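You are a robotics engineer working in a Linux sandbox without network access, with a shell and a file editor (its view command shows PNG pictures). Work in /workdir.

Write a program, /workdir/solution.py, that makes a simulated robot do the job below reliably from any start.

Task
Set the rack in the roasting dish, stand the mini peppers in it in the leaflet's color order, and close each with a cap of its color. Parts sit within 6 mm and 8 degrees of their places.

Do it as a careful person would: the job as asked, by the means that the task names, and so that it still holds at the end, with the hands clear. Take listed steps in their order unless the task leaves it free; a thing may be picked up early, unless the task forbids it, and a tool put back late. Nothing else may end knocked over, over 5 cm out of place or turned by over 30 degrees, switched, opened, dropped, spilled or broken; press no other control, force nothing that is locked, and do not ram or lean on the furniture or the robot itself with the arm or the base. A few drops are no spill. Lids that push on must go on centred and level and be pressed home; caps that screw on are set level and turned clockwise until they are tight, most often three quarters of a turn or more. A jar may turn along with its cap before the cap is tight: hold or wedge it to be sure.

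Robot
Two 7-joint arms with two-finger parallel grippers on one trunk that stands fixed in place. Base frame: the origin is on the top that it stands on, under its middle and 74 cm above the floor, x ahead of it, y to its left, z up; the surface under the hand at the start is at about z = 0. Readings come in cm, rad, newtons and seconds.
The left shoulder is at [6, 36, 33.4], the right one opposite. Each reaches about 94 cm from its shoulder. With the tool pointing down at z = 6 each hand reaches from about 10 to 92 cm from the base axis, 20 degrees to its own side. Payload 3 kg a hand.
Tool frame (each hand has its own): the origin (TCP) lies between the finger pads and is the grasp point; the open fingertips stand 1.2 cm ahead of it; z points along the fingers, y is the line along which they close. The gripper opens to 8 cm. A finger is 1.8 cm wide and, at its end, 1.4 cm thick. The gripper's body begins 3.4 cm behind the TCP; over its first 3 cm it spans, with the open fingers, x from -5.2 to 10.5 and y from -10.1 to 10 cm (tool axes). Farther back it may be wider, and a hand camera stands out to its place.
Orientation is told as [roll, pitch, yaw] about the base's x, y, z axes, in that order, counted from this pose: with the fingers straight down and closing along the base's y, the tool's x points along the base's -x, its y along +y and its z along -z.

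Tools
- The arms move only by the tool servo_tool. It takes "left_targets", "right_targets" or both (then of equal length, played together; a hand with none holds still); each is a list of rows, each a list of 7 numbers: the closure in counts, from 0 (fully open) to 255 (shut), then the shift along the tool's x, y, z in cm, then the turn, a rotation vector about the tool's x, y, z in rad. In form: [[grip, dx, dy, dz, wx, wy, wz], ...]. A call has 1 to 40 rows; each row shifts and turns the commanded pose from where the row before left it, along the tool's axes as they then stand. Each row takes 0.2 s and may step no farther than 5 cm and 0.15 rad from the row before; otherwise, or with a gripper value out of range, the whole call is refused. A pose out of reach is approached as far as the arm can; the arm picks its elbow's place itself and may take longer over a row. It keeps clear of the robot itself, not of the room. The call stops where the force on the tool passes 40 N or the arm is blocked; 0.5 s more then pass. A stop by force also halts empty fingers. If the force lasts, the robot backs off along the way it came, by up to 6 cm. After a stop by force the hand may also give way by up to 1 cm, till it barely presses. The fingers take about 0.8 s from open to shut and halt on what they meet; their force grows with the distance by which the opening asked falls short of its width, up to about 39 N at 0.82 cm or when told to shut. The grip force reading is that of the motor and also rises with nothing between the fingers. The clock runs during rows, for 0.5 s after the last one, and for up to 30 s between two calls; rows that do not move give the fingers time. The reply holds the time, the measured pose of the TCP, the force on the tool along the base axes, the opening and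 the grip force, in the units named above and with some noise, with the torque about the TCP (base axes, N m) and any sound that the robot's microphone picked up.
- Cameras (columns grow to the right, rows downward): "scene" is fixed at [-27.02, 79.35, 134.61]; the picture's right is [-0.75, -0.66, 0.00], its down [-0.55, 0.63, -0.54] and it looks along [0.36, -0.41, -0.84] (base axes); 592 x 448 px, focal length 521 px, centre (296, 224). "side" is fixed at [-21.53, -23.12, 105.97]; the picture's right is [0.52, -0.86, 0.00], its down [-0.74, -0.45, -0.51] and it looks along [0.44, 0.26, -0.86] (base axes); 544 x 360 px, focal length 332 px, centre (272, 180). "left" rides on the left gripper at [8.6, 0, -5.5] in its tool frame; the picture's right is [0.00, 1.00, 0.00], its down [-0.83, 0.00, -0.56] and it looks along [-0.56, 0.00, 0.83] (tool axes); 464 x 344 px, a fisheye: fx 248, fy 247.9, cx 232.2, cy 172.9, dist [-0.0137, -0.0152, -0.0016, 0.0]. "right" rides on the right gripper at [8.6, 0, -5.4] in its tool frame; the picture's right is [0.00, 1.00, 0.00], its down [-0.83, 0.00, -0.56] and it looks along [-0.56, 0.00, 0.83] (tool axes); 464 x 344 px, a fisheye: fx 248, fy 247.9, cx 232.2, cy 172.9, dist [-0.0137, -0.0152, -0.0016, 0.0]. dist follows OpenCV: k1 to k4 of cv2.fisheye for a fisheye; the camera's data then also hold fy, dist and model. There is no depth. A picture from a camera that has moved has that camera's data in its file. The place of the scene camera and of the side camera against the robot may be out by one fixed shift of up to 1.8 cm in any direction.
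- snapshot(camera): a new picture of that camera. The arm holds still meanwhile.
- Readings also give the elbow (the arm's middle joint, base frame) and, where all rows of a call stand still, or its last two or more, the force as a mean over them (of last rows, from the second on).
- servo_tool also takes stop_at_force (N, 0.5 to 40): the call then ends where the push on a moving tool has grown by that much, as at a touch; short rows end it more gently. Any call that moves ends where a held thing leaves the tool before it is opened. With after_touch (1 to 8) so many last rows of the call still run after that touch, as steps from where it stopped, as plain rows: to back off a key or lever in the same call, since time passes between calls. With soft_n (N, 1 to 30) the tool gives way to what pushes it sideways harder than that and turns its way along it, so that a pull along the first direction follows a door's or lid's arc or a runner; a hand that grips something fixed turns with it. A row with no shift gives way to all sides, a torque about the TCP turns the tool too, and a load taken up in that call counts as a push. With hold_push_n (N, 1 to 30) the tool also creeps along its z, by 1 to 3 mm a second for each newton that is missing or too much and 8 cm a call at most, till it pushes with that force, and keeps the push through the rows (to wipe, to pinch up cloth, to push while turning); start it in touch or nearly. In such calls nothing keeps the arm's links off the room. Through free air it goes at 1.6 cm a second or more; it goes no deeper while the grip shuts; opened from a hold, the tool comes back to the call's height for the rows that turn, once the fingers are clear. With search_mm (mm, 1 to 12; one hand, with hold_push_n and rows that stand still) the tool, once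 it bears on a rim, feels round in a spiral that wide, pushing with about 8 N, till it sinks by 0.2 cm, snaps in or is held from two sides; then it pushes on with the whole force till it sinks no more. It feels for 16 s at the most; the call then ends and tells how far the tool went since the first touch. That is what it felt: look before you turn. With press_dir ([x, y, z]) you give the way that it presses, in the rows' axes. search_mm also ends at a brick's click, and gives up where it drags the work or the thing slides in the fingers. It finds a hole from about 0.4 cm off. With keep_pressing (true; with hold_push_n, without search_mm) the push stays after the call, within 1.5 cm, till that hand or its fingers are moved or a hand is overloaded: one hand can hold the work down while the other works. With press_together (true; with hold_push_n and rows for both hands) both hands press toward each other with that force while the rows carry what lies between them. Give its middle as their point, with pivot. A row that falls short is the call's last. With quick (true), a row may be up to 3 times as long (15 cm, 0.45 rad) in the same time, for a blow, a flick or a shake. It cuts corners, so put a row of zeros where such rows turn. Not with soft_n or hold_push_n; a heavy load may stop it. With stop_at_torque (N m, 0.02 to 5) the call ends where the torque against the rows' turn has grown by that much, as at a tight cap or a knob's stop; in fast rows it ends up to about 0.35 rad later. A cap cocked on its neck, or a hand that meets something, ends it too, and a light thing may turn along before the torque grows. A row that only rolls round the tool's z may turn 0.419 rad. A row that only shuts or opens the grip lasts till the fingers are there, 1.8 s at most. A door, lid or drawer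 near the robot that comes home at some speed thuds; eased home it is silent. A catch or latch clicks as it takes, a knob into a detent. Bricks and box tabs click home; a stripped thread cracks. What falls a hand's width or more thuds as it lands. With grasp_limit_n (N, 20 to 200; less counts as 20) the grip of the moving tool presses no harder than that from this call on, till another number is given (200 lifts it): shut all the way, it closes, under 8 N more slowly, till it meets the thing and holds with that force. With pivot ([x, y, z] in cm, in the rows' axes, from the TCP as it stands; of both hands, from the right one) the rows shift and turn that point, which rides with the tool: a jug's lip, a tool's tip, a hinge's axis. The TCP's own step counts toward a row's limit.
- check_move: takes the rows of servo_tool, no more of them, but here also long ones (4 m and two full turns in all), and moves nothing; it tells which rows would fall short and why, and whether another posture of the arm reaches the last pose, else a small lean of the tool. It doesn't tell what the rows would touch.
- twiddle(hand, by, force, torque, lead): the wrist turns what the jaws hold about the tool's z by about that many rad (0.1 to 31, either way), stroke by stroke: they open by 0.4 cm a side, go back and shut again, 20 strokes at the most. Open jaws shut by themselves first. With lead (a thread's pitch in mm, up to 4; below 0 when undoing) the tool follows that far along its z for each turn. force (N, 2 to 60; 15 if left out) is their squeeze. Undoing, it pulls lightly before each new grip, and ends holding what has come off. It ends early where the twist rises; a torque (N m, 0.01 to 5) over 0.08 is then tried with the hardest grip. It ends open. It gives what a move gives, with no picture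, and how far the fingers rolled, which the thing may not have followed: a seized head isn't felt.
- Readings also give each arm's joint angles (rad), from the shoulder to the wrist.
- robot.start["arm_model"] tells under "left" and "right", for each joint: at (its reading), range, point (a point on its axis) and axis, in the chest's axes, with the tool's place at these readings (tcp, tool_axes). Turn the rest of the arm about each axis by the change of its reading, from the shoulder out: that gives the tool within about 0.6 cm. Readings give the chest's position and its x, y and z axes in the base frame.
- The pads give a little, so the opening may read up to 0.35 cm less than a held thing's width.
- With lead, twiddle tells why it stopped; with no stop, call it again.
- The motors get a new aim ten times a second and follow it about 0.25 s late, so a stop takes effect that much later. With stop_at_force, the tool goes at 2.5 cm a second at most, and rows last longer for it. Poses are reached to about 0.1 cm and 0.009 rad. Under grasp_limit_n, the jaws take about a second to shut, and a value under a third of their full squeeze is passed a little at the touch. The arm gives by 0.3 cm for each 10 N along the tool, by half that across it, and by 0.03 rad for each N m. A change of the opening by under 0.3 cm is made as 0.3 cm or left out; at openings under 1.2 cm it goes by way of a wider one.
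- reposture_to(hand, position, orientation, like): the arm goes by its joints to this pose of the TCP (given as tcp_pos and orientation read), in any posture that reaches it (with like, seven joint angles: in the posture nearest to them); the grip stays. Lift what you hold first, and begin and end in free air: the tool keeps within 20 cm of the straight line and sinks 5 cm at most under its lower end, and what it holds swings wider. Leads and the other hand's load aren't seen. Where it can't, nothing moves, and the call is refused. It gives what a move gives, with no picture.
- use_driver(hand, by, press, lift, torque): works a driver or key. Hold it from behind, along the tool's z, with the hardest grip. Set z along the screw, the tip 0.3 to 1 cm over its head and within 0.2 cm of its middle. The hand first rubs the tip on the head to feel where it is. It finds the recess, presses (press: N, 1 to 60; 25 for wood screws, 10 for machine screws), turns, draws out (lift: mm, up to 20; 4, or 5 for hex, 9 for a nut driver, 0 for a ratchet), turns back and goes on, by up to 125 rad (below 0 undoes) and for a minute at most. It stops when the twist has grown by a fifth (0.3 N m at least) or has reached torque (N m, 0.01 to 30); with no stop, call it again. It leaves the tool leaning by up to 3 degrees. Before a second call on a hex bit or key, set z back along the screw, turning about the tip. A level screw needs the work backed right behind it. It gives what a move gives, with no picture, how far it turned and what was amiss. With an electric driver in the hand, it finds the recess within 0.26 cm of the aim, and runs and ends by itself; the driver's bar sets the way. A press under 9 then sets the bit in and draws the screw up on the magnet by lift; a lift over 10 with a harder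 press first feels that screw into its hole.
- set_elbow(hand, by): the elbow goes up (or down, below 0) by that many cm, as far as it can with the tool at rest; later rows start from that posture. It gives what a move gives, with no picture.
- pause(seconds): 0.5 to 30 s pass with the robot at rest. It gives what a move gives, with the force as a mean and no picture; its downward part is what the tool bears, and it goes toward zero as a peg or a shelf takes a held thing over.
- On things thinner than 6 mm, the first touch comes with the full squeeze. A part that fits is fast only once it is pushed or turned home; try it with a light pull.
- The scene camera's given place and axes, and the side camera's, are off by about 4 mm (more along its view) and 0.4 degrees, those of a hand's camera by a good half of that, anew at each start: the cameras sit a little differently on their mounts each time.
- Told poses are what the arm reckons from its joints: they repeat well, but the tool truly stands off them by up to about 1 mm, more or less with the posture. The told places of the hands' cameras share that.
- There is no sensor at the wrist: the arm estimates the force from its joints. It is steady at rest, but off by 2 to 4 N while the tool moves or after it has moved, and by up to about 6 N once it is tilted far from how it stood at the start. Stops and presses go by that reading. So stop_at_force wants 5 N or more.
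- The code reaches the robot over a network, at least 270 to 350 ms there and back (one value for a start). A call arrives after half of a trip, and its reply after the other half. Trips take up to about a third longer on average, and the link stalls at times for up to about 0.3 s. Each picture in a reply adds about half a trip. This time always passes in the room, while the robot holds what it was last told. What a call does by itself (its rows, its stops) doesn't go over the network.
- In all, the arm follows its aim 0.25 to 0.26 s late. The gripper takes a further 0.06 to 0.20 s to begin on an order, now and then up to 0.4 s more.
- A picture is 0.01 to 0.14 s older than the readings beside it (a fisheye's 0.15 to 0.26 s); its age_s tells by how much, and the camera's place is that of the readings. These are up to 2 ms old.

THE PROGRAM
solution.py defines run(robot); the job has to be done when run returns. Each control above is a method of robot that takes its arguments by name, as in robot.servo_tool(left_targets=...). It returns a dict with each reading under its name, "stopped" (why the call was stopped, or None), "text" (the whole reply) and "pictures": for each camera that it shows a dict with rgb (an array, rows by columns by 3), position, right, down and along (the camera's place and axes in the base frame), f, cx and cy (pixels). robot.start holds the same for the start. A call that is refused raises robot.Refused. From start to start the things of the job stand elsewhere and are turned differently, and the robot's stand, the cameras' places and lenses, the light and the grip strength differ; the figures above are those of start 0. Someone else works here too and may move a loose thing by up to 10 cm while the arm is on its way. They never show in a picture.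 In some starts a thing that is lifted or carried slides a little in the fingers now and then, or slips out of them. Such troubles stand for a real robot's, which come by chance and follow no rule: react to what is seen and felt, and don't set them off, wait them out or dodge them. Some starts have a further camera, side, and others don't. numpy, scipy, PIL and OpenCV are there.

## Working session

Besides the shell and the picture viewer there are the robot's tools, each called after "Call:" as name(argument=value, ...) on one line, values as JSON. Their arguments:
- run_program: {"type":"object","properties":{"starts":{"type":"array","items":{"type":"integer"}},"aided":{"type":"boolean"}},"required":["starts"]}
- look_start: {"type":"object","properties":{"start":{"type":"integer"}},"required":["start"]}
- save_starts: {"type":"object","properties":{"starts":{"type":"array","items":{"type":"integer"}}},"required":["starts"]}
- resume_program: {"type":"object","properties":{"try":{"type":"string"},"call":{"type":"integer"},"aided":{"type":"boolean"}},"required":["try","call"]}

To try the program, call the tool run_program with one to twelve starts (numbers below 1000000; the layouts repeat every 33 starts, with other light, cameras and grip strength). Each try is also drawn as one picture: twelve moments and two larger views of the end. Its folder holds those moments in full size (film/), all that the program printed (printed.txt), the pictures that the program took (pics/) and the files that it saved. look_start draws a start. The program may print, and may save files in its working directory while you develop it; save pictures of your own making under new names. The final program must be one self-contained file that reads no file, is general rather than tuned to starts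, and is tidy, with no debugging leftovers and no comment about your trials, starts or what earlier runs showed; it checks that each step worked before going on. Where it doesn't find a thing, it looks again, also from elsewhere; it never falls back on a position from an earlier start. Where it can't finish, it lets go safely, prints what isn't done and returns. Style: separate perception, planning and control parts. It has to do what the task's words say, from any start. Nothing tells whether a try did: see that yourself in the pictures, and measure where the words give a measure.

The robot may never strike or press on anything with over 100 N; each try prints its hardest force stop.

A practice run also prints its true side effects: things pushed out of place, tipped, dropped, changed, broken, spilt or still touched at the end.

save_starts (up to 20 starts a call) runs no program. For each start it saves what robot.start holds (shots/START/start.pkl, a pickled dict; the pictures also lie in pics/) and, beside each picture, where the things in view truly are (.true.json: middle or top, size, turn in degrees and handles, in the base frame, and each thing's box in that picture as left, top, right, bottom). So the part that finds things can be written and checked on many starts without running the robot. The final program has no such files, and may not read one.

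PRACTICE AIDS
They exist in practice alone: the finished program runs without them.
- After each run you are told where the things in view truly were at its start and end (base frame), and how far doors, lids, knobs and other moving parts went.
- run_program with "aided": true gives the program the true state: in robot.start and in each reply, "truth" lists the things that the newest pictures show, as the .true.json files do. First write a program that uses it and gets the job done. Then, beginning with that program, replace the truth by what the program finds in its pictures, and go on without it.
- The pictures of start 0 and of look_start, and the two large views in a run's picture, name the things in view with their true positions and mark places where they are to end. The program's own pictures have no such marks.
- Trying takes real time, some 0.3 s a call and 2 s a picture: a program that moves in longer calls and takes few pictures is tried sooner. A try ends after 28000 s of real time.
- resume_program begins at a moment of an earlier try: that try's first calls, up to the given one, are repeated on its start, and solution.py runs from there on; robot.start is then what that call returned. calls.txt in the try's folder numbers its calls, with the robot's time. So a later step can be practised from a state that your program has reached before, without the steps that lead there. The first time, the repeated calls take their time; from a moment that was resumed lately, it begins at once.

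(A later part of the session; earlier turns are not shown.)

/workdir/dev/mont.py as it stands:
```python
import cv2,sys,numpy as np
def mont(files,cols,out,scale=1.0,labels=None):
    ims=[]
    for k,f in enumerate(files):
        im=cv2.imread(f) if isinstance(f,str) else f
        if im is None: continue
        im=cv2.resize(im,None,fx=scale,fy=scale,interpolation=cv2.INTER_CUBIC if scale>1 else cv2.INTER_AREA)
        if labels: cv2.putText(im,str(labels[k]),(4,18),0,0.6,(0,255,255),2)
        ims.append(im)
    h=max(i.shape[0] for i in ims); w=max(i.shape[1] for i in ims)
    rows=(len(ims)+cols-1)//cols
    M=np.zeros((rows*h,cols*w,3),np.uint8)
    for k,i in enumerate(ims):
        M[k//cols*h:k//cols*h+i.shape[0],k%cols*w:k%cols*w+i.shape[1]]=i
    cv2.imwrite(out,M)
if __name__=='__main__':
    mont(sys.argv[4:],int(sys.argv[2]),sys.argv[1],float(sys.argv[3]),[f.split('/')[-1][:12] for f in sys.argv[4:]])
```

View /workdir/view/a.png

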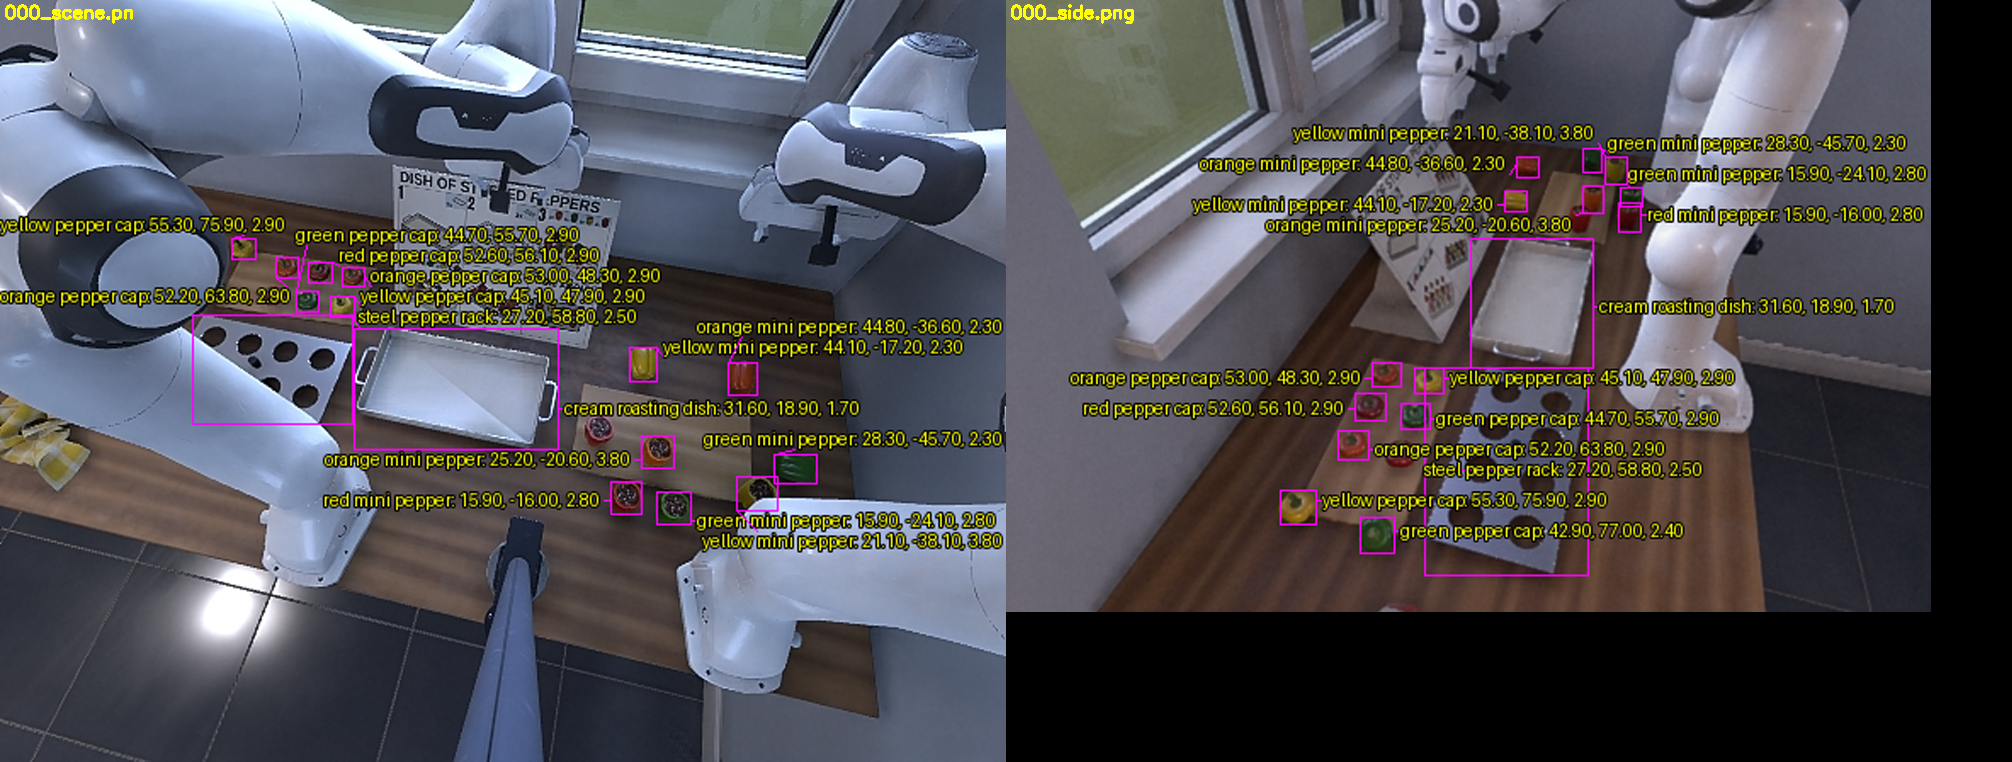

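```bash
cd /workdir; cat > dev/base.py <<'E'
import numpy as np, pickle, time, os
from scipy.spatial.transform import Rotation as Rot
R0=np.diag([-1.,1.,-1.])
def rpy2R(o): return Rot.from_euler('xyz',o).as_matrix()@R0
def R2rpy(R): return Rot.from_matrix(R@R0.T).as_euler('xyz')
def down(yaw=0,pitch=0,roll=0):
    return Rot.from_euler('xyz',np.radians([roll,pitch,yaw])).as_matrix()@R0
class Bot:
    def __init__(s,robot):
        s.r=robot; s.last=robot.start; s.grip={'left':0,'right':0}; s.log=[]
    def pose(s,h): return np.array(s.last[h+'_tcp_pos']),rpy2R(s.last[h+'_orientation'])
    def rows(s,h,p,R,step=4.0,turn=0.12,frm=None):
        p0,Ra=frm or s.pose(h)
        rv=Rot.from_matrix(Ra.T@R).as_rotvec()
        n=int(max(1,np.ceil(np.linalg.norm(np.array(p)-p0)/step),np.ceil(np.linalg.norm(rv)/turn)))
        rows=[];Rc=Ra
        for i in range(n):
            rows.append([s.grip[h],*(Rc.T@((np.array(p)-p0)/n)),*(rv/n)])
            Rc=Rc@Rot.from_rotvec(rv/n).as_matrix()
        return [[float(x) for x in r] for r in rows]
    def call(s,name,**kw):
        t=time.time()
        rep=getattr(s.r,name)(**kw)
        if 'left_tcp_pos' in rep: s.last=rep
        print(name,'real %.2f'%(time.time()-t),'t',rep.get('t'),'stopped',rep.get('stopped'),'pics',list(rep.get('pictures',{})))
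        return rep
    def move(s,h,p,R,step=4.0,**kw):
        rows=s.rows(h,p,R,step)
        while rows:
            rep=s.call('servo_tool',**{h+'_targets':rows[:40]},**kw); rows=rows[40:]
        pp,RR=s.pose(h)
        print('  ',h,'err',np.round(pp-p,2),np.round(Rot.from_matrix(R@RR.T).as_rotvec(),3),'q',s.last[h+'_joint angles'],'F',s.last[h+'_ft_force'])
        return rep
    def snap(s,c,tag=''):
        rep=s.call('snapshot',camera=c)
        s.log.append((tag,c,rep))
        return rep
    def save(s,name='log.pkl'):
        pickle.dump(dict(start=s.r.start,log=s.log),open(name,'wb'))
E
cat > dev/e1.py <<'E'
def run(robot):
    print(os.getcwd(),os.listdir('.'),dir(robot))
    b=Bot(robot)
    p,R=b.pose('left')
    r=b.move('left',[p[0]-8,p[1],38],down()); print(r['text']); print(r.keys())
    r=b.move('left',[32,19,36],down())
    r=b.snap('left'); print(r['text']); print(r.keys())
    b.move('left',[36,12,24],down()); b.snap('left')
    b.move('left',[34,19,22],down(0,20)); b.snap('left')
    b.move('left',[32,19,14],down(0,0)); b.snap('left')
    b.move('left',[32,19,26],down(0,0))
    b.move('left',[36,58,26],down(0,20)); b.snap('left')
    b.move('left',[32,58,12],down(0,0)); b.snap('left')
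    b.move('left',[45,56,8],down(0,0)); b.snap('left')
    b.move('left',[45,56,25],down(0,0)); b.snap('left')
    b.move('right',[36,-25,28],down(0,20)); b.snap('right')
    b.move('right',[44,-17,12],down(0,0)); b.snap('right')
    b.move('right',[40,-20,14],down(0,20)); b.snap('right')
    r=robot.check_move(right_targets=b.rows('right',[21,-38,5],down(0,0),step=100)); print(r)
    r=robot.check_move(right_targets=b.rows('right',[16,-24,5],down(0,0),step=100)); print(r)
    b.snap('scene')
    b.save()
E
cat dev/base.py dev/e1.py > solution.py
```

```text
(no output)
```

Call:
run_program(starts=[6], aided=true)

```text
start 6: the program ran to its end; ended at 28 s after 27 calls; force stops 0; side effects: none; picture: runs/004_start6/film.png
truly, at the start (base frame, cm): cream roasting dish middle [31.6, 18.9, 1.7], turned -90.0 degrees; steel pepper rack middle [27.2, 58.8, 2.5], turned -90.0 degrees; red mini pepper middle [15.9, -16.0, 2.8], turned -167.0 degrees; red pepper cap middle [52.6, 56.1, 2.9], turned -87.0 degrees; yellow mini pepper middle [44.1, -17.2, 2.3], turned -93.0 degrees; yellow pepper cap middle [45.1, 47.9, 2.9], turned -47.0 degrees; green mini pepper middle [28.3, -45.7, 2.3], turned -17.0 degrees; green pepper cap middle [42.9, 77.0, 2.4], turned -162.0 degrees; orange mini pepper middle [25.2, -20.6, 3.8], turned -164.0 degrees; orange pepper cap middle [52.2, 63.8, 2.9], turned 33.0 degrees; orange mini pepper middle [44.8, -36.6, 2.3], turned -95.0 degrees; orange pepper cap middle [53.0, 48.3, 2.9], turned 73.0 degrees; green mini pepper middle [15.9, -24.1, 2.8], turned 7.0 degrees; green pepper cap middle [44.7, 55.7, 2.9], turned 113.0 degrees; yellow mini pepper middle [21.1, -38.1, 3.8], turned 46.0 degrees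; yellow pepper cap middle [55.3, 75.9, 2.9], turned 76.0 degrees
truly, at the end (base frame, cm): cream roasting dish middle [31.6, 18.9, 1.7], turned -90.0 degrees; steel pepper rack middle [27.2, 58.8, 2.5], turned -90.0 degrees; red mini pepper middle [15.9, -16.0, 2.8], turned -167.0 degrees; red pepper cap middle [52.6, 56.1, 2.9], turned -87.0 degrees; yellow mini pepper middle [44.1, -17.2, 2.3], turned -93.0 degrees; yellow pepper cap middle [45.1, 47.9, 2.9], turned -47.0 degrees; green mini pepper middle [28.3, -45.7, 2.3], turned -17.0 degrees; green pepper cap middle [42.9, 77.0, 2.4], turned -162.0 degrees; orange mini pepper middle [25.2, -20.6, 3.8], turned -164.0 degrees; orange pepper cap middle [52.2, 63.8, 2.9], turned 33.0 degrees; orange mini pepper middle [44.8, -36.6, 2.3], turned -95.0 degrees; orange pepper cap middle [53.0, 48.3, 2.9], turned 73.0 degrees; green mini pepper middle [15.9, -24.1, 2.8], turned 7.0 degrees; green pepper cap middle [44.7, 55.7, 2.9], turned 113.0 degrees; yellow mini pepper middle [21.1, -38.1, 3.8], turned 46.0 degrees; yellow pepper cap middle [55.3, 75.9, 2.9], turned 76.0 degrees
ort': 'row 2, 3 (row 2: joint 4 at its end (1 is at the shoulder); short by 1.0 cm and 0.017 rad; no clear posture reaches the last pose from here; it does with the tool turned by [-0.367, 0.367, 0.0] rad about the base axes)', 'truth': [{'name': 'cream roasting dish', 'centre': [31.6, 18.9, 1.7], 'size': [40.4, 19.0, 3.4], 'yaw': -90.0, 'tilt': 0, 'foot_top_z': [0.0, 3.4]}, {'name': 'steel pepper rack', 'centre': [27.2, 58.8, 2.5], 'size': [33.3, 17.8, 5.0], 'yaw': -90.0, 'tilt': 0, 'foot_top_z': [0.0, 5.0]}, {'name': 'red mini pepper', 'centre': [15.9, -16.0, 2.8], 'size': [5.2, 5.1, 5.6], 'yaw': -167.0, 'tilt': 0, 'foot_top_z': [0.0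, 5.6]}, {'name': 'red pepper cap', 'centre': [52.6, 56.1, 2.9], 'size': [4.9, 4.9, 3.9], 'yaw': -87.0, 'tilt': 0, 'foot_top_z': [1.0, 4.9]}, {'name': 'yellow mini pepper', 'centre': [44.1, -17.2, 2.3], 'size': [5.2, 5.1, 5.6], 'yaw': -93.0, 'tilt': 85, 'foot_top_z': [-1.1, 5.8]}, {'name': 'yellow pepper cap', 'centre': [45.1, 47.9, 2.9], 'size': [4.9, 4.9, 3.9], 'yaw': -47.0, 'tilt': 0, 'foot_top_z': [1.0, 4.9]}, {'name': 'green mini pepper', 'centre': [28.3, -45.7, 2.3], 'size': [5.2, 5.1, 5.6], 'yaw': -17.0, 'tilt': 85, 'foot_top_z': [-1.1, 5.8]}, {'name': 'green pepper cap', 'centre': [42.9, 77.0, 2.4], 'size': [4.9, 4.9, 3.9], 'yaw': -162.0, 'tilt': 30, 'foot_top_z': [-0.9, 5.6]}, {'name': 'orange mini pepper', 'centre': [25.2, -20.6, 3.8], 'size': [5.2, 5.1, 5.6], 'yaw': -164.0, 'tilt': 0, 'foot_top_z': [1.0, 6.6]}, {'name': 'orange pepper cap', 'centre': [52.2, 63.8, 2.9], 'size': [4.9, 4.9, 3.9], 'yaw': 33.0, 'tilt': 0, 'foot_top_z': [1.0, 4.9]}, {'name': 'orange mini pepper', 'centre': [44.8, -36.6, 2.3], 'size': [5.2, 5.1, 5.6], 'yaw': -95.0, 'tilt': 85, 'foot_top_z': [-1.5, 6.2]}, {'name': 'orange pepper cap', 'centre': [53.0, 48.3, 2.9], 'size': [4.9, 4.9, 3.9], 'yaw': 73.0, 'tilt': 0, 'foot_top_z': [1.0, 4.9]}, {'name': 'green mini pepper', 'centre': [15.9, -24.1, 2.8], 'size': [5.2, 5.1, 5.6], 'yaw': 7.0, 'tilt': 0, 'foot_top_z': [0.0, 5.6]}, {'name': 'green pepper cap', 'centre': [44.7, 55.7, 2.9], 'size': [4.9, 4.9, 3.9], 'yaw': 113.0, 'tilt': 0, 'foot_top_z': [1.0, 4.9]}, {'name': 'yellow mini pepper', 'centre': [21.1, -38.1, 3.8], 'size': [5.2, 5.1, 5.6], 'yaw': 46.0, 'tilt': 0, 'foot_top_z': [1.0, 6.6]}, {'name': 'yellow pepper cap', 'centre': [55.3, 75.9, 2.9], 'size': [4.9, 4.9, 3.9], 'yaw': 76.0, 'tilt': 0, 'foot_top_z': [1.0, 4.9]}], 'pictures': {}}
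snapshot real 0.80 t None stopped None pics ['scene']
```

```bash
cd /workdir; ls -R runs/004_start6 | head -70; cut -c1-700 runs/004_start6/printed.txt; cat runs/004_start6/calls.txt | cut -c1-200 | head
```

```text
runs/004_start6:
calls.txt
film
film.png
log.pkl
pics
printed.txt
solution.py

runs/004_start6/film:
00_0s.png
01_5s.png
02_5s.png
03_10s.png
04_16s.png
05_16s.png
06_22s.png
07_22s.png
08_27s.png
09_28s.png
10_28s.png
11_28s.png

runs/004_start6/pics:
000_left.json
000_left.png
000_right.json
000_right.png
000_scene.json
000_scene.png
000_side.json
000_side.png
003_left.json
003_left.png
005_left.json
005_left.png
008_left.json
008_left.png
010_left.json
010_left.png
014_left.json
014_left.png
016_left.json
016_left.png
019_left.json
019_left.png
021_left.json
021_left.png
024_right.json
024_right.png
026_right.json
026_right.png
028_right.json
028_right.png
032_scene.json
032_scene.png
/workdir/runs/004_start6 ['.link', 'solution.py', 'printed.txt', 'pics'] ['Refused', '__class__', '__delattr__', '__dict__', '__dir__', '__doc__', '__eq__', '__firstlineno__', '__format__', '__ge__', '__getattr__', '__getattribute__', '__getstate__', '__gt__', '__hash__', '__init__', '__init_subclass__', '__le__', '__lt__', '__module__', '__ne__', '__new__', '__reduce__', '__reduce_ex__', '__repr__', '__setattr__', '__sizeof__', '__static_attributes__', '__str__', '__subclasshook__', '__weakref__', '_answer', '_n', 'start']
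servo_tool real 0.64 t 1.3 stopped None pics []
   left err [-0.08  0.    0.01] [0.    0.004 0.   ] q [0.387, -0.358, 0.168, 2.32, 0.061, 1.175, 0.52] F [-1.6, -0.7, 0.4]
t: 1.3
left_tcp_pos: [43.25, 12.06, 38.01]
left_orientation: [0.0, -0.004, 0.0]
left_ft_force: [-1.6, -0.7, 0.4]
left_torque: [0.25, -0.1, -0.07]
left_finger_gap: 7.99
left_grasp_force: 0.0
left_joint angles: [0.387, -0.358, 0.168, 2.32, 0.061, 1.175, 0.52]
left_elbow: [2.29, 35.99, 65.9]
right_tcp_pos: [53.42, -31.94, 31.69]
right_orientation: [0.002, 0.0, -0.005]
right_ft_force: [0.0, -0.2, -0.1]
right_torque: [-0.01, 0.04, -0.02]
right_finger_gap: 7.99
right_grasp_force: 0.1
right_joint angles: [0.021, -0.195, 0.063, 2.332, 0.016, 1.005, 0.079]
right_elbow: [7.9, -35.39, 66.0]
left joints allow a turn about the tool's z of: [4.363, -2.094]
chest position: [0.02, -0.01, 33.42]
chest axes: [[1.0, 0.0, 0.0], [0.0, 1.0, 0.0], [0.0, 0.0, 1.0]]
head pan, tilt: [0.204, 1.101]
dict_keys(['stopped', 'text', 't', 'left_tcp_pos', 'left_orientation', 'left_ft_force', 'left_torque', 'left_finger_gap', 'left_grasp_force', 'left_joint angles', 'left_elbow', 'right_tcp_pos', 'right_orientation', 'right_ft_force', 'right_torque', 'right_finger_gap', 'right_grasp_force', 'right_joint angles', 'right_elbow', "left joints allow a turn about the tool's z of", 'chest position', 'chest axes', 'head pan, tilt', 'truth', 'pictures'])
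servo_tool real 0.77 t 2.9 stopped None pics []
   left err [0.   0.05 0.  ] [0.002 0.002 0.   ] q [0.419, -0.803, 0.136, 2.698, 0.105, 1.241, 0.48] F [0.1, -0.3, -0.5]
snapshot real 0.94 t None stopped None pics ['left']
taken
dict_keys(['stopped', 'text', 'taken', 'truth', 'pictures'])
servo_tool real 0.89 t 4.9 stopped None pics []
   left err [ 0.02 -0.07  0.01] [-0.005 -0.005  0.   ] q [0.419, -0.368, 0.267, 2.704, 0.131, 0.805, 0.578] F [-0.6, -1.4, 0.9]
snapshot real 0.81 t None stopped None pics ['left']
servo_tool real 0.79 t 6.8 stopped None pics []
   left err [-0.06  0.01  0.02] [0.008 0.002 0.004] q [0.377, -0.323, 0.093, 2.69, 0.211, 1.096, 0.328] F [-1.4, -1.8, 1.0]
snapshot real 0.80 t None stopped None pics ['left']
servo_tool real 0.70 t 8.6 stopped None pics []
   left err [0.06 0.04 0.01] [-0.011 -0.003 -0.007] q [0.384, -0.302, 0.243, 2.997, 0.15, 0.454, 0.487] F [-0.3, -0.8, 1.8]
snapshot real 0.85 t None stopped None pics ['left']
servo_tool real 0.76 t 10.4 stopped None pics []
   left err [-0.03  0.07 -0.03] [ 0.006 -0.002  0.003] q [0.422, -0.688, 0.166, 2.896, 0.138, 0.932, 0.468] F [0.1, 0.0, 1.4]
servo_tool real 1.58 t 13.4 stopped None pics []
   left err [-0.02 -0.02  0.03] [-0.001  0.005 -0.002] q [-0.084, -0.295, -0.454, 2.513, -0.311, 1.22, -0.346] F [-0.1, -1.2, 0.6]
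snapshot real 1.20 t None stopped None pics ['left']
servo_tool real 0.85 t 15.4 stopped None pics []
   left err [-0.01 -0.02  0.08] [-0.002  0.     0.002] q [-0.12, -0.161, -0.654, 2.908, -0.272, 0.372, -0.517] F [-1.3, 0.3, 1.3]
snapshot real 0.78 t None stopped None pics ['left']
servo_tool real 1.20 t 17.5 stopped None pics []
   left err [ 0.04 -0.13 -0.15] [ 0.003 -0.005 -0.   ] q [0.084, 0.264, -0.489, 2.581, 0.363, 0.354, -0.735] F [-0.3, -0.6, -0.6]
snapshot real 0.83 t None stopped None pics ['left']
servo_tool real 1.11 t 19.7 stopped None pics []
   left err [-0.15  0.12  0.05] [-0.002  0.002 -0.002] q [0.126, -0.26, -0.604, 2.538, -0.202, 0.827, -0.325] F [-0.1, -0.3, 0.3]
snapshot real 0.81 t None stopped None pics ['left']
servo_tool real 1.00 t 22.1 stopped None pics []
   right err [-0.06 -0.02  0.01] [ 0.002  0.005 -0.003] q [0.136, -0.445, 0.154, 2.616, 0.157, 1.304, 0.195] F [1.6, -1.1, -0.8]
snapshot real 1.10 t None stopped None pics ['right']
servo_tool real 1.30 t 24.5 stopped None pics []
   right err [-0.02  0.08 -0.02] [-0.    -0.009  0.004] q [0.166, 0.075, 0.29, 2.644, -0.042, 0.433, 0.497] F [1.5, -0.4, -1.2]
snapshot real 0.85 t None stopped None pics ['right']
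servo_tool real 0.74 t 26.3 stopped None pics []
   right err [-0.06 -0.04 -0.07] [-0.004  0.005  0.001] q [0.113, 0.016, 0.279, 2.583, 0.169, 0.869, 0.264] F [0.4, -0.8, -1.7]
snapshot real 0.81 t None stopped None pics ['right']
{'stopped': None, 'text': 'right hand would fall short: row 2, 3 (row 2: joint 4 at its end (1 is at the shoulder); short by 1.7 cm and 0.017 rad; no clear posture reaches the last pose from here)', 'right hand would fall short': 'row 2, 3 (row 2: joint 4 at its end (1 is at the shoulder); short by 1.7 cm and 0.017 rad; no clear posture reaches the last pose from here)', 'truth': [{'name': 'cream roasting dish', 'centre': [31.6, 18.9, 1.7], 'size': [40.4, 19.0, 3.4], 'yaw': -90.0, 'tilt': 0, 'foot_top_z': [0.0, 3.4]}, {'name': 'steel pepper rack', 'centre': [27.2, 58.8, 2.5], 'size': [33.3, 17.8, 5.0], 'yaw': -90.0, 'tilt': 0, 'foot_top_z': [0.0, 5.0]}, {'name': 'red mini pepper', 'centre': 
{'stopped': None, 'text': 'right hand would fall short: row 2, 3 (row 2: joint 4 at its end (1 is at the shoulder); short by 1.0 cm and 0.017 rad; no clear posture reaches the last pose from here; it does with the tool turned by [-0.367, 0.367, 0.0] rad about the base axes)', 'right hand would fall short': 'row 2, 3 (row 2: joint 4 at its end (1 is at the shoulder); short by 1.0 cm and 0.017 rad; no clear posture reaches the last pose from here; it does with the tool turned by [-0.367, 0.367, 0.0] rad about the base axes)', 'truth': [{'name': 'cream roasting dish', 'centre': [31.6, 18.9, 1.7], 'size': [40.4, 19.0, 3.4], 'yaw': -90.0, 'tilt': 0, 'foot_top_z': [0.0, 3.4]}, {'name': 'steel pepp
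snapshot real 0.80 t None stopped None pics ['scene']
1 1.3 s servo_tool
2 2.9 s servo_tool
3 3.2 s snapshot
4 4.9 s servo_tool
5 5.2 s snapshot
6 6.8 s servo_tool
7 7.1 s snapshot
8 8.6 s servo_tool
9 8.9 s snapshot
10 10.4 s servo_tool
```

View /workdir/runs/004_start6/film.png

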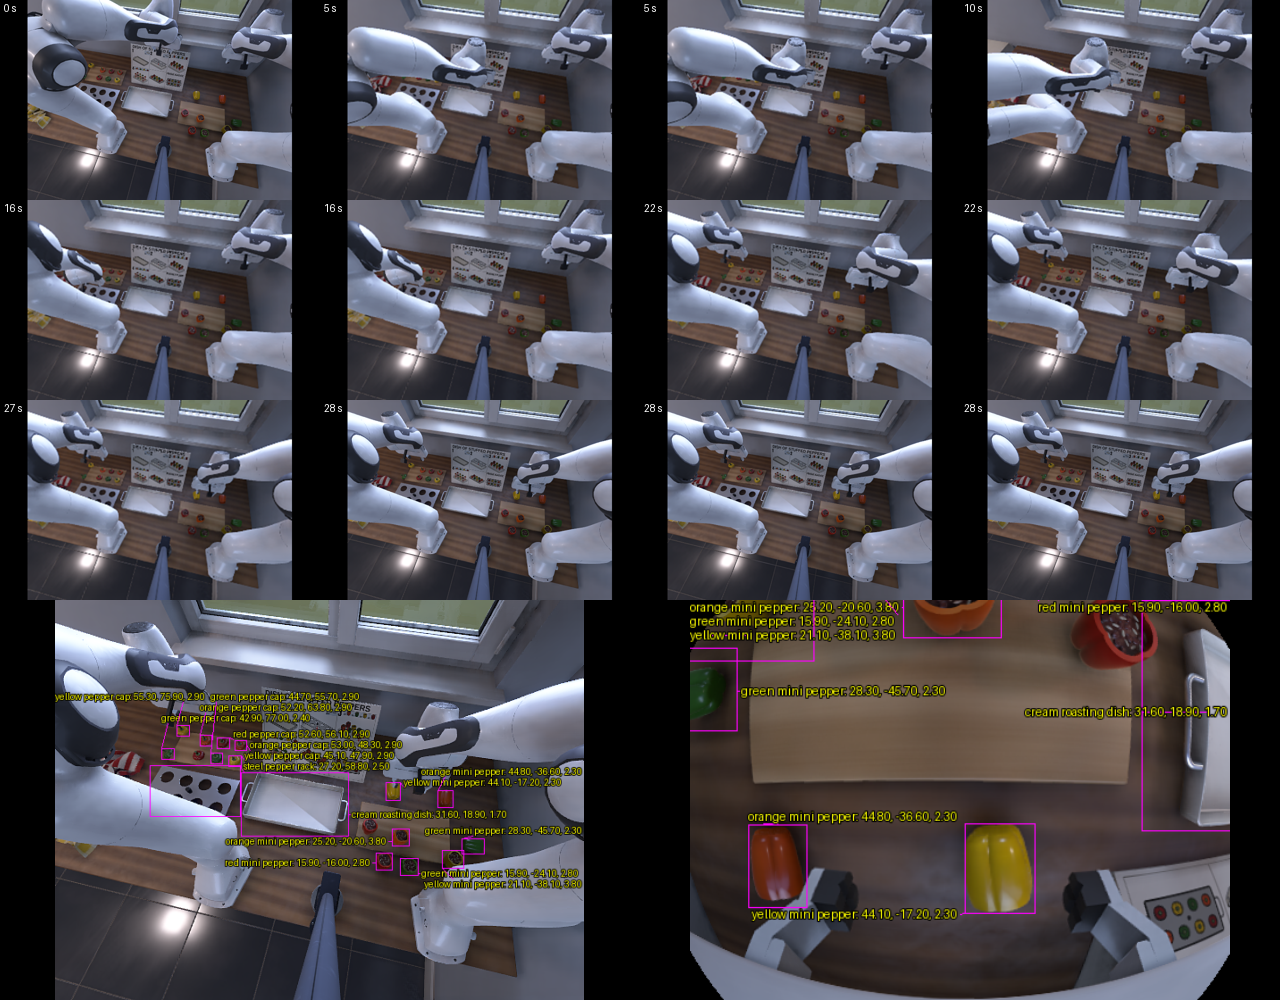

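```bash
cd /workdir; P=runs/004_start6/pics; python3 dev/mont.py view/a.png 3 1.35 $P/003_left.png $P/005_left.png $P/008_left.png $P/010_left.png $P/014_left.png $P/016_left.png $P/019_left.png $P/024_right.png $P/026_right.png
```

```text
(no output)
```

View /workdir/view/a.png

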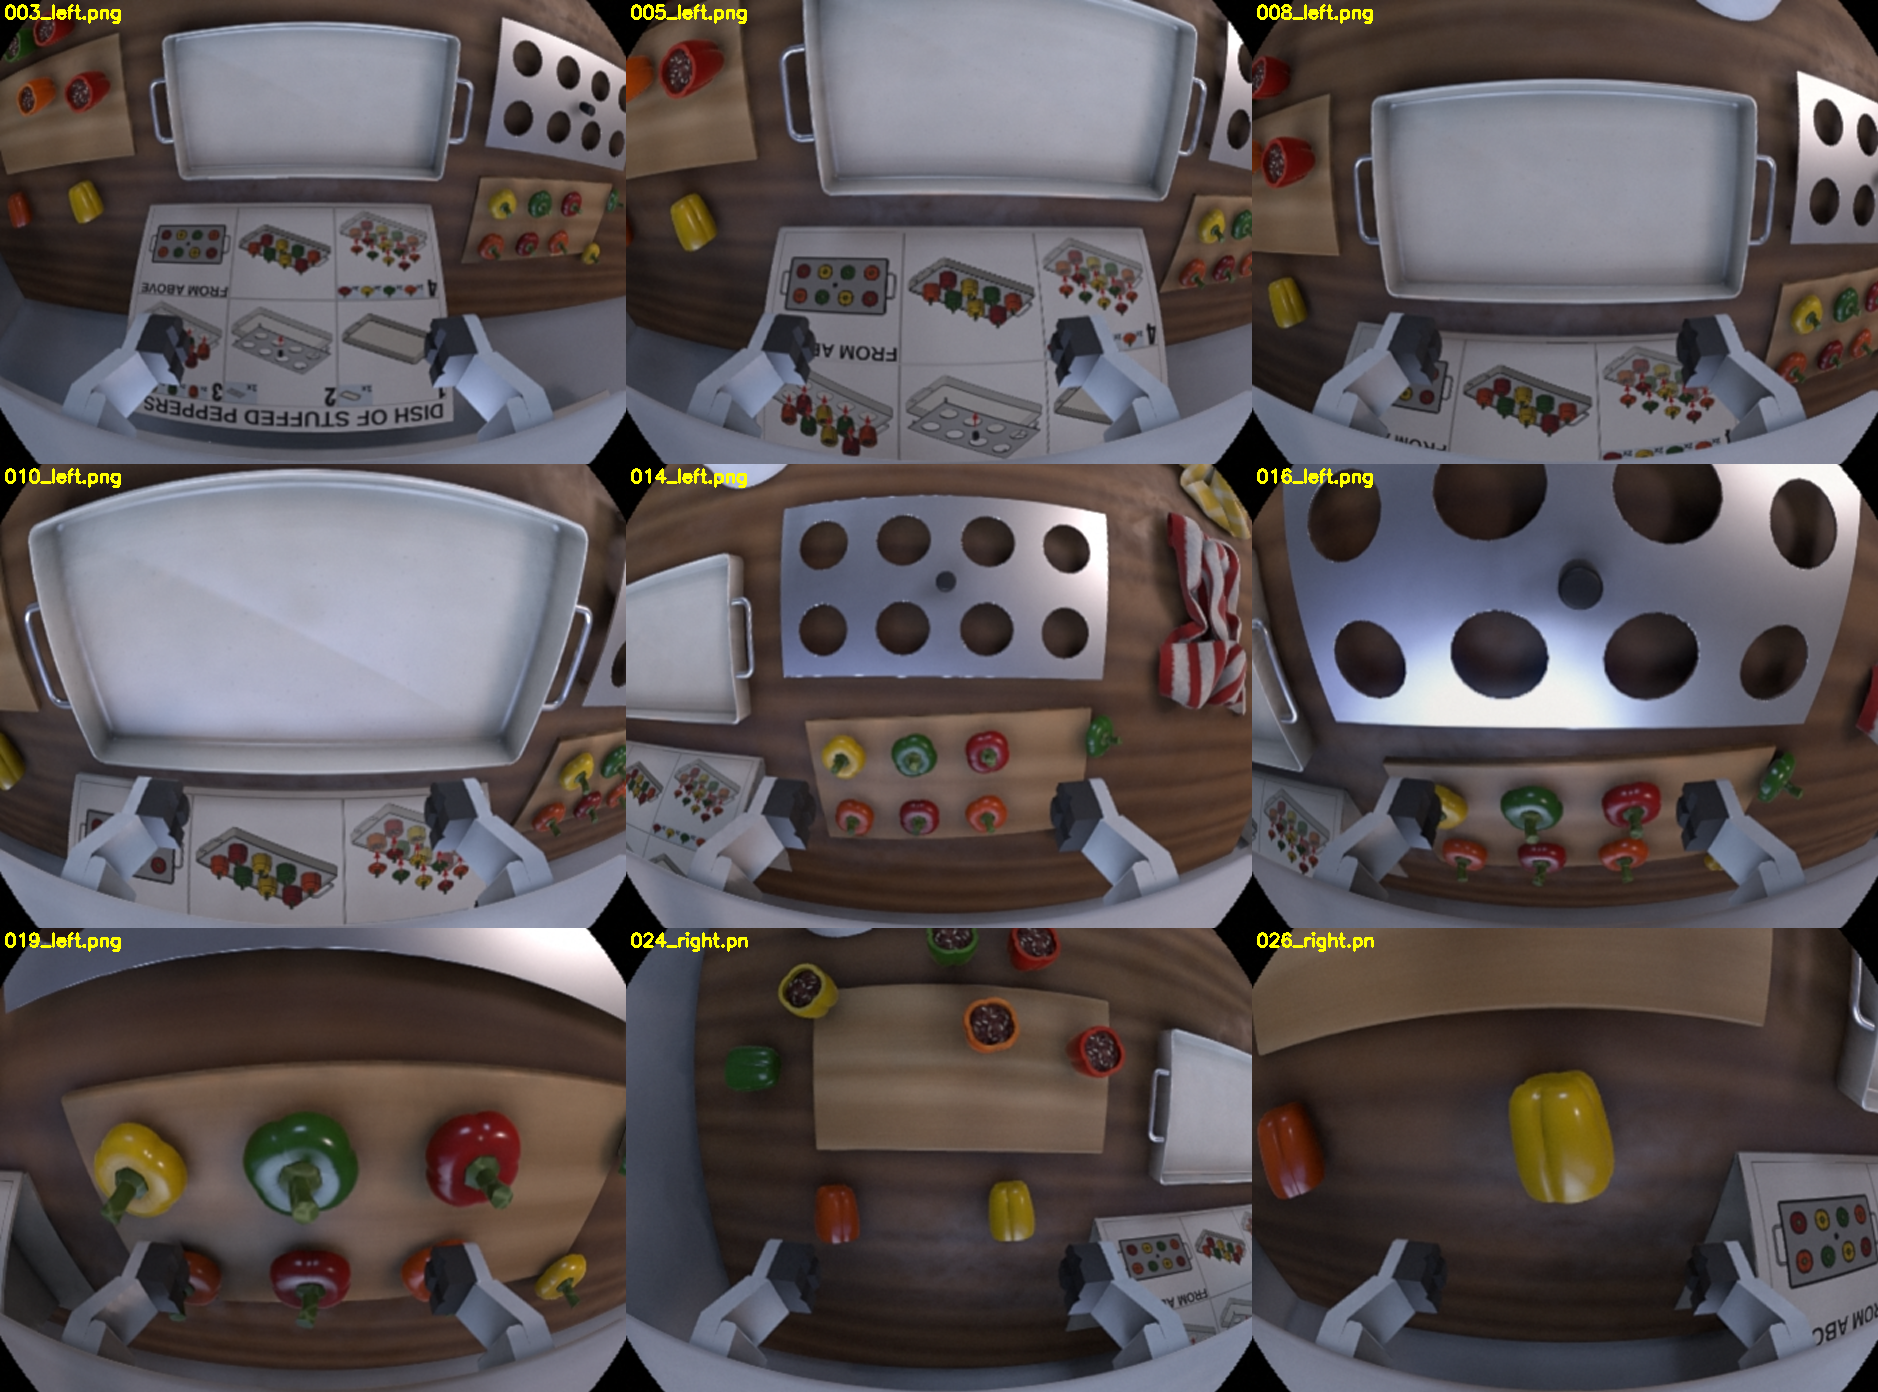

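```bash
cd /workdir; cat > dev/kin.py <<'E'
import numpy as np,pickle
from scipy.spatial.transform import Rotation as Rot
def rot(a,t):
    K=np.array([[0,-a[2],a[1]],[a[2],0,-a[0]],[-a[1],a[0],0]])
    return np.eye(3)+np.sin(t)*K+(1-np.cos(t))*K@K
class Kin:
    def __init__(s,start,h):
        m=start['arm_model'][h]; c=np.array(start['chest position'])
        s.at=np.array(m['at']); s.rng=np.array(m['range']); s.pt=np.array(m['point'])+c
        s.ax=np.array(m['axis']); s.ax/=np.linalg.norm(s.ax,axis=1)[:,None]
        s.tcp=np.array(m['tcp'])+c; s.R=np.array(m['tool_axes']).T
    def fk(s,q):
        R=np.eye(3);t=np.zeros(3);P=[];A=[]
        for i in range(7):
            P.append(R@s.pt[i]+t);A.append(R@s.ax[i])
            Ri=rot(s.ax[i],q[i]-s.at[i])
            t=R@(s.pt[i]-Ri@s.pt[i])+t;R=R@Ri
        return R@s.tcp+t,R@s.R,np.array(P),np.array(A)
    def ik(s,p,R,q,it=100):
        q=np.array(q,float)
        for _ in range(it):
            pp,RR,P,A=s.fk(q)
            e=np.r_[(p-pp)/30,Rot.from_matrix(R@RR.T).as_rotvec()]
            if np.linalg.norm(e)<1e-3: return q
            J=np.r_[np.cross(A,pp-P).T/30,A.T]
            dq=J.T@np.linalg.solve(J@J.T+1e-3*np.eye(6),e)
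            q=np.clip(q+dq*min(1,0.3/np.abs(dq).max()),s.rng[:,0],s.rng[:,1])
        return None
E
cat > dev/t1.py <<'E'
import sys;sys.path.insert(0,'dev')
from kin import *; from base import *
st=pickle.load(open('shots/6/start.pkl','rb'))
np.set_printoptions(precision=2,suppress=True,linewidth=160)
K=Kin(st,'right');L=Kin(st,'left')
print(L.fk([0.377, -0.323, 0.093, 2.69, 0.211, 1.096, 0.328])[:2])
print(K.fk(np.zeros(7)))
for p in [(21,-38,5),(16,-24,4),(11,-17,4),(14,-23,4),(15,-27,4),(18,-42,4),(18,-32,5),(19,-26,5),(14,-52,3)]:
    d=np.array(p[:2])-[6,-36]; az=np.degrees(np.arctan2(d[1],d[0]))
    for pitch in (0,10,20,30,40):
        q0=np.array([np.radians(az),0,0,2.8,0,0.5,0])
        q=K.ik(np.array(p,float),down(az,pitch),q0)
        if q is not None:
            print(p,'r=%.1f'%np.linalg.norm(d),'pitch',pitch,q,K.fk(q)[2][[3,4,6]].ravel());break
    q=L.ik(np.array(p,float),down(-80,0),[1.3,0.8,0,1.2,0,1,0])
    print('    left',q, None if q is None else L.fk(q)[2][[3,4,6]].ravel())
E
python3 dev/t1.py
```

```text
(array([33.92, 18.99, 22.01]), array([[-0.94,  0.  , -0.34],
       [ 0.01,  1.  , -0.01],
       [ 0.34, -0.01, -0.94]]))
(array([ -2.77, -36.01, 124.12]), array([[ 1., -0.,  0.],
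       [ 0.,  1., -0.],
       [-0.,  0.,  1.]]), array([[  6.02, -36.01,  33.42],
       [  6.02, -36.01,  33.42],
       [  6.02, -36.01,  65.03],
       [ 14.27, -36.01,  65.02],
       [  6.03, -36.01, 103.41],
       [  6.03, -36.01, 103.41],
       [ -2.77, -36.02, 114.12]]), array([[ 0.,  0.,  1.],
       [-0.,  1.,  0.],
       [ 0.,  0.,  1.],
       [-0.,  1., -0.],
       [ 0., -0.,  1.],
       [-0.,  1., -0.],
       [ 0., -0.,  1.]]))
(21, -38, 5) r=15.1 pitch 40 [-0.13  0.08  0.    2.99  0.    0.77 -0.  ] [ 16.72 -37.43  64.25  27.51 -38.87  26.51  27.36 -38.85  12.66]
    left [ 1.36  1.03  0.02  1.21 -0.02  0.91 -0.01] [ 12.5    5.36  42.75  19.34 -29.36  25.71  21.   -38.01  15.  ]
(16, -24, 4) r=15.6 pitch 40 [0.88 0.14 0.   2.97 0.   0.73 0.  ] [ 14.04 -26.38  63.58  20.21 -18.95  25.52  20.11 -19.07  11.66]
    left [ 1.38  0.64  0.03  1.97 -0.03  0.53  0.03] [ 10.67  10.84  53.74  14.73 -15.28  24.7   15.99 -24.    13.99]
(11, -17, 4) r=19.6 pitch 30 [1.31 0.1  0.   2.97 0.   0.6  0.  ] [  8.91 -25.    64.03  11.7  -14.36  26.33  12.27 -12.17  12.66]
    left [ 1.44  0.5   0.03  2.26 -0.04  0.38  0.11] [  8.7   13.76  57.21  10.44  -8.21  24.7   10.99 -17.    13.99]
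(14, -23, 4) r=15.3 pitch 40 [1.02 0.13 0.   2.98 0.   0.73 0.  ] [ 12.51 -25.45  63.64  17.44 -17.41  25.52  17.37 -17.53  11.66]
    left [ 1.41  0.62  0.03  2.02 -0.03  0.5   0.06] [  9.89  11.25  54.4   13.03 -14.26  24.71  14.   -23.01  14.  ]
    left [ 1.4   0.7   0.03  1.85 -0.03  0.59  0.05] [ 10.29   9.58  52.16  13.94 -18.27  24.71  14.99 -27.01  14.  ]
(18, -42, 4) r=13.4 pitch 40 [-0.46  0.11  0.    3.03  0.    0.7  -0.  ] [ 16.49 -41.25  63.91  23.88 -44.94  25.52  23.74 -44.87  11.66]
    left [ 1.4   1.23  0.03  0.85 -0.03  1.06  0.03] [ 11.18   3.85  36.19  16.75 -33.29  24.71  18.   -42.01  14.  ]
    left [ 1.38  0.82  0.02  1.6  -0.03  0.72  0.02] [ 11.4    7.83  49.08  16.6  -23.29  25.7   17.99 -31.99  14.99]
(19, -26, 5) r=16.4 pitch 40 [0.66 0.1  0.   2.95 0.   0.79 0.  ] [ 15.03 -29.07  64.04  24.21 -22.    26.52  24.09 -22.09  12.66]
    left [ 1.34  0.68  0.02  1.87 -0.02  0.59 -0.02] [ 11.76  10.41  52.91  17.33 -17.36  25.71  19.   -26.01  15.  ]
(14, -52, 3) r=17.9 pitch 30 [-1.11  0.13 -0.    3.01 -0.    0.53 -0.  ] [ 11.49 -46.96  63.7   15.22 -54.45  25.33  16.23 -56.47  11.66]
    left None None
```

```bash
cd /workdir; cat >> dev/base.py <<'E'
    def hold(s,h,g,n=1,**kw):
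        s.grip[h]=g
        r=s.call('servo_tool',**{h+'_targets':[[g,0,0,0,0,0,0]]*n},**kw)
        print('  gap',r[h+'_finger_gap'],'gf',r[h+'_grasp_force'],'F',r[h+'_ft_force'])
        return r
def gapc(cm): return int(round(255*(1-cm/8)))
E
cat > dev/e2.py <<'E'
def run(robot):
    b=Bot(robot)
    p,R=b.pose('left')
    b.move('left',[38,12,38],down())
    b.move('left',[38,56,30],down())
    b.move('left',[44.7,55.7,12],down()); b.snap('left','open')
    b.hold('left',gapc(6.2))
    b.move('left',[44.7,55.7,2.6],down(),step=1.5); b.snap('left','atcap')
    b.hold('left',255,grasp_limit_n=20); b.snap('left','capheld')
    b.move('left',[44.7,55.7,12],down()); b.snap('left','capheld2')
    b.move('left',[33,45,26],down(-30))
    b.move('left',[33,5,26],down(-90))
    b.move('right',[40,-25,32],down(20))
    b.move('right',[33,-8,30],down(90,-56)); b.snap('right','capside')
    b.move('right',[33,-3,30],down(90,-56)); b.snap('right','capside')
    b.move('right',[33,-8,30],down(90,-56))
    b.move('left',[33,3,26],down(-90,-45)); b.snap('right','capunder')
    b.move('left',[33,3,26],down(-90,-20)); b.snap('right','capunder')
    b.move('right',[40,-25,25],down(20))
    b.move('left',[33,45,26],down(-30))
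    b.move('left',[44.7,55.7,12],down())
    b.move('left',[44.7,55.7,2.6],down(),step=1.5)
    b.hold('left',gapc(6.2))
    b.move('left',[44.7,55.7,12],down())
    # rack
    b.move('left',[27.2,58.8,14],down(20)); b.snap('left','rack')
    b.move('left',[27.2,58.8,4.3],down(20),step=1.5); b.snap('left','rack')
    b.hold('left',255,grasp_limit_n=200)
    b.move('left',[27.2,58.8,12],down(20),step=2); b.snap('left','rackheld'); r=b.call('pause',seconds=1); print(r['left_ft_force'],r['left_torque'])
    b.move('left',[31.6,50,12],down(20),step=2); b.snap('left','rackheld')
    b.move('left',[31.6,18.9,12],down(20),step=2); b.snap('left','rackheld')
    b.move('right',[30,-14,14],down(90,-40)); b.snap('right','rackside')
    b.move('right',[40,-25,25],down(20))
    b.move('left',[31.6,18.9,7],down(20),step=1); b.snap('left','rackheld')
    b.move('left',[31.6,18.9,4],down(20),step=0.3,stop_at_force=8); b.snap('left','rackin')
    b.hold('left',0)
    b.move('left',[31.6,18.9,18],down(20),step=2); b.snap('left','rackin')
    # pepper
    b.move('right',[25.2,-20.6,16],down(40,15)); b.snap('right','pep')
    b.move('right',[25.2,-20.6,5.2],down(40,15),step=1.5); b.snap('right','pep')
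    b.hold('right',255,grasp_limit_n=20); b.snap('right','pepheld')
    b.move('right',[25.2,-20.6,16],down(40,15)); b.snap('right','pepheld')
    b.move('right',[33,-5,26],down(40,15))
    b.move('left',[33,20,30],down(-20))
    b.move('left',[33,8,28],down(-90,-56)); b.snap('left','pepside')
    b.move('right',[33,-3,26],down(90,-20)); b.snap('left','pepunder')
    b.move('left',[33,40,30],down(-20))
    b.move('right',[35.5,7.2,14],down(40,15)); b.snap('right','pepover')
    b.move('right',[35.5,7.2,3],down(40,15),step=0.4,stop_at_force=8); b.snap('right','pepin')
    b.hold('right',gapc(6.2))
    b.move('right',[35.5,7.2,16],down(40,15)); b.snap('right','pepin')
    b.save()
E
cat dev/base.py dev/e2.py > solution.py
```

```text
(no output)
```

Call:
run_program(starts=[6], aided=true)

```text
start 6: the program ran to its end; ended at 128 s after 75 calls; force stops 0; side effects: pressed on wallx- with the arm or base; picture: runs/005_start6/film.png
truly, at the start (base frame, cm): cream roasting dish middle [31.6, 18.9, 1.7], turned -90.0 degrees; steel pepper rack middle [27.2, 58.8, 2.5], turned -90.0 degrees; red mini pepper middle [15.9, -16.0, 2.8], turned -167.0 degrees; red pepper cap middle [52.6, 56.1, 2.9], turned -87.0 degrees; yellow mini pepper middle [44.1, -17.2, 2.3], turned -93.0 degrees; yellow pepper cap middle [45.1, 47.9, 2.9], turned -47.0 degrees; green mini pepper middle [28.3, -45.7, 2.3], turned -17.0 degrees; green pepper cap middle [42.9, 77.0, 2.4], turned -162.0 degrees; orange mini pepper middle [25.2, -20.6, 3.8], turned -164.0 degrees; orange pepper cap middle [52.2, 63.8, 2.9], turned 33.0 degrees; orange mini pepper middle [44.8, -36.6, 2.3], turned -95.0 degrees; orange pepper cap middle [53.0, 48.3, 2.9], turned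 73.0 degrees; green mini pepper middle [15.9, -24.1, 2.8], turned 7.0 degrees; green pepper cap middle [44.7, 55.7, 2.9], turned 113.0 degrees; yellow mini pepper middle [21.1, -38.1, 3.8], turned 46.0 degrees; yellow pepper cap middle [55.3, 75.9, 2.9], turned 76.0 degrees
truly, at the end (base frame, cm): cream roasting dish middle [31.6, 18.9, 1.7], turned -90.0 degrees; steel pepper rack middle [28.8, 64.5, 2.5], turned -90.0 degrees; red mini pepper middle [15.9, -16.0, 2.8], turned -167.0 degrees; red pepper cap middle [52.6, 56.0, 2.9], turned -87.0 degrees; yellow mini pepper middle [44.1, -17.2, 2.3], turned -93.0 degrees; yellow pepper cap middle [45.1, 47.9, 2.9], turned -47.0 degrees; green mini pepper middle [28.3, -45.7, 2.3], turned -17.0 degrees; green pepper cap middle [42.9, 77.0, 2.4], turned -162.0 degrees; orange mini pepper middle [35.5, 7.2, 3.2], turned -165.0 degrees; orange pepper cap middle [52.2, 63.8, 2.9], turned 33.0 degrees; orange mini pepper middle [44.8, -36.6, 2.3], turned -95.0 degrees; orange pepper cap middle [53.0, 48.3, 2.9], turned 73.0 degrees; green mini pepper middle [15.9, -24.1, 2.8], turned 7.0 degrees; green pepper cap middle [44.8, 55.7, 2.9], turned 104.0 degrees; yellow mini pepper middle [21.1, -38.1, 3.8], turned 46.0 degrees; yellow pepper cap middle [55.3, 75.9, 2.9], turned 76.0 degrees
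None pics []
   right err [0.05 0.09 0.1 ] [-0.004 -0.004  0.006] q [-0.103, 0.035, 0.75, 3.004, -0.082, 0.375, 0.037] F [2.2, 1.9, 0.1]
snapshot real 0.85 t None stopped None pics ['right']
servo_tool real 1.42 t 104.6 stopped None pics []
  gap 4.82 gf 18.6 F [2.2, 0.9, 0.6]
snapshot real 0.87 t None stopped None pics ['right']
servo_tool real 1.26 t 106.5 stopped None pics []
   right err [-0.03 -0.04  0.  ] [-0.001 -0.001  0.002] q [0.129, -0.567, 0.677, 2.998, 0.431, 0.927, -0.333] F [0.2, -0.8, -2.0]
snapshot real 0.86 t None stopped None pics ['right']
servo_tool real 2.24 t 109.0 stopped None pics []
   right err [-0.01  0.05 -0.03] [ 0.004 -0.001 -0.004] q [0.01, -0.239, 0.81, 2.41, 0.208, 1.175, -0.026] F [-0.4, 0.4, -2.0]
servo_tool real 1.16 t 109.9 stopped None pics []
   left err [ -1.39  27.03 -17.97] [ 0.002 -0.002 -0.698] q [0.403, -0.503, -1.122, 3.033, -0.96, 0.559, 0.565] F [-0.6, 0.0, 0.7]
servo_tool real 1.20 t 110.9 stopped None pics []
   left err [ -1.39  39.04 -15.97] [-0.649 -0.93  -1.743] q [0.403, -0.503, -1.122, 3.033, -0.96, 0.559, 0.565] F [-0.6, -0.1, 0.7]
snapshot real 1.25 t None stopped None pics ['left']
servo_tool real 3.50 t 114.0 stopped None pics []
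   right err [-0.01  0.03  0.02] [0.004 0.006 0.009] q [0.38, -0.398, 0.489, 2.707, 0.716, 0.635, -1.257] F [1.9, 0.0, -0.7]
snapshot real 1.02 t None stopped None pics ['left']
servo_tool real 1.00 t 115.4 stopped None pics []
   left err [ -1.39   7.04 -17.97] [ 0.002 -0.002 -0.698] q [0.403, -0.503, -1.122, 3.033, -0.958, 0.559, 0.565] F [-0.8, -0.2, 0.7]
servo_tool real 2.04 t 118.0 stopped None pics []
   right err [-0.2   0.02  0.07] [-0.006 -0.    -0.011] q [0.319, 0.41, 0.654, 2.119, -0.215, 0.956, 0.401] F [0.7, 0.2, 0.3]
snapshot real 0.90 t None stopped None pics ['right']
servo_tool real 4.56 t 124.3 stopped stopped in row 26 (right hand): the force on the tool changed by as much as was asked; the commanded pose now lies on the row's line, as far along as the tool got pics []
   right err [0.14 0.08 1.71] [-0.006 -0.    -0.003] q [0.386, 0.625, 0.557, 2.091, -0.368, 0.799, 0.49] F [-1.7, 0.7, 0.2]
snapshot real 0.97 t None stopped None pics ['right']
servo_tool real 1.01 t 126.2 stopped None pics []
  gap 6.19 gf 0.0 F [-1.8, 0.7, -0.3]
servo_tool real 0.63 t 127.6 stopped None pics []
   right err [ 0.03 -0.07 -0.04] [0.005 0.001 0.009] q [0.3, 0.377, 0.677, 2.107, -0.195, 1.005, 0.41] F [1.5, 0.0, -0.6]
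snapshot real 0.77 t None stopped None pics ['right']
```

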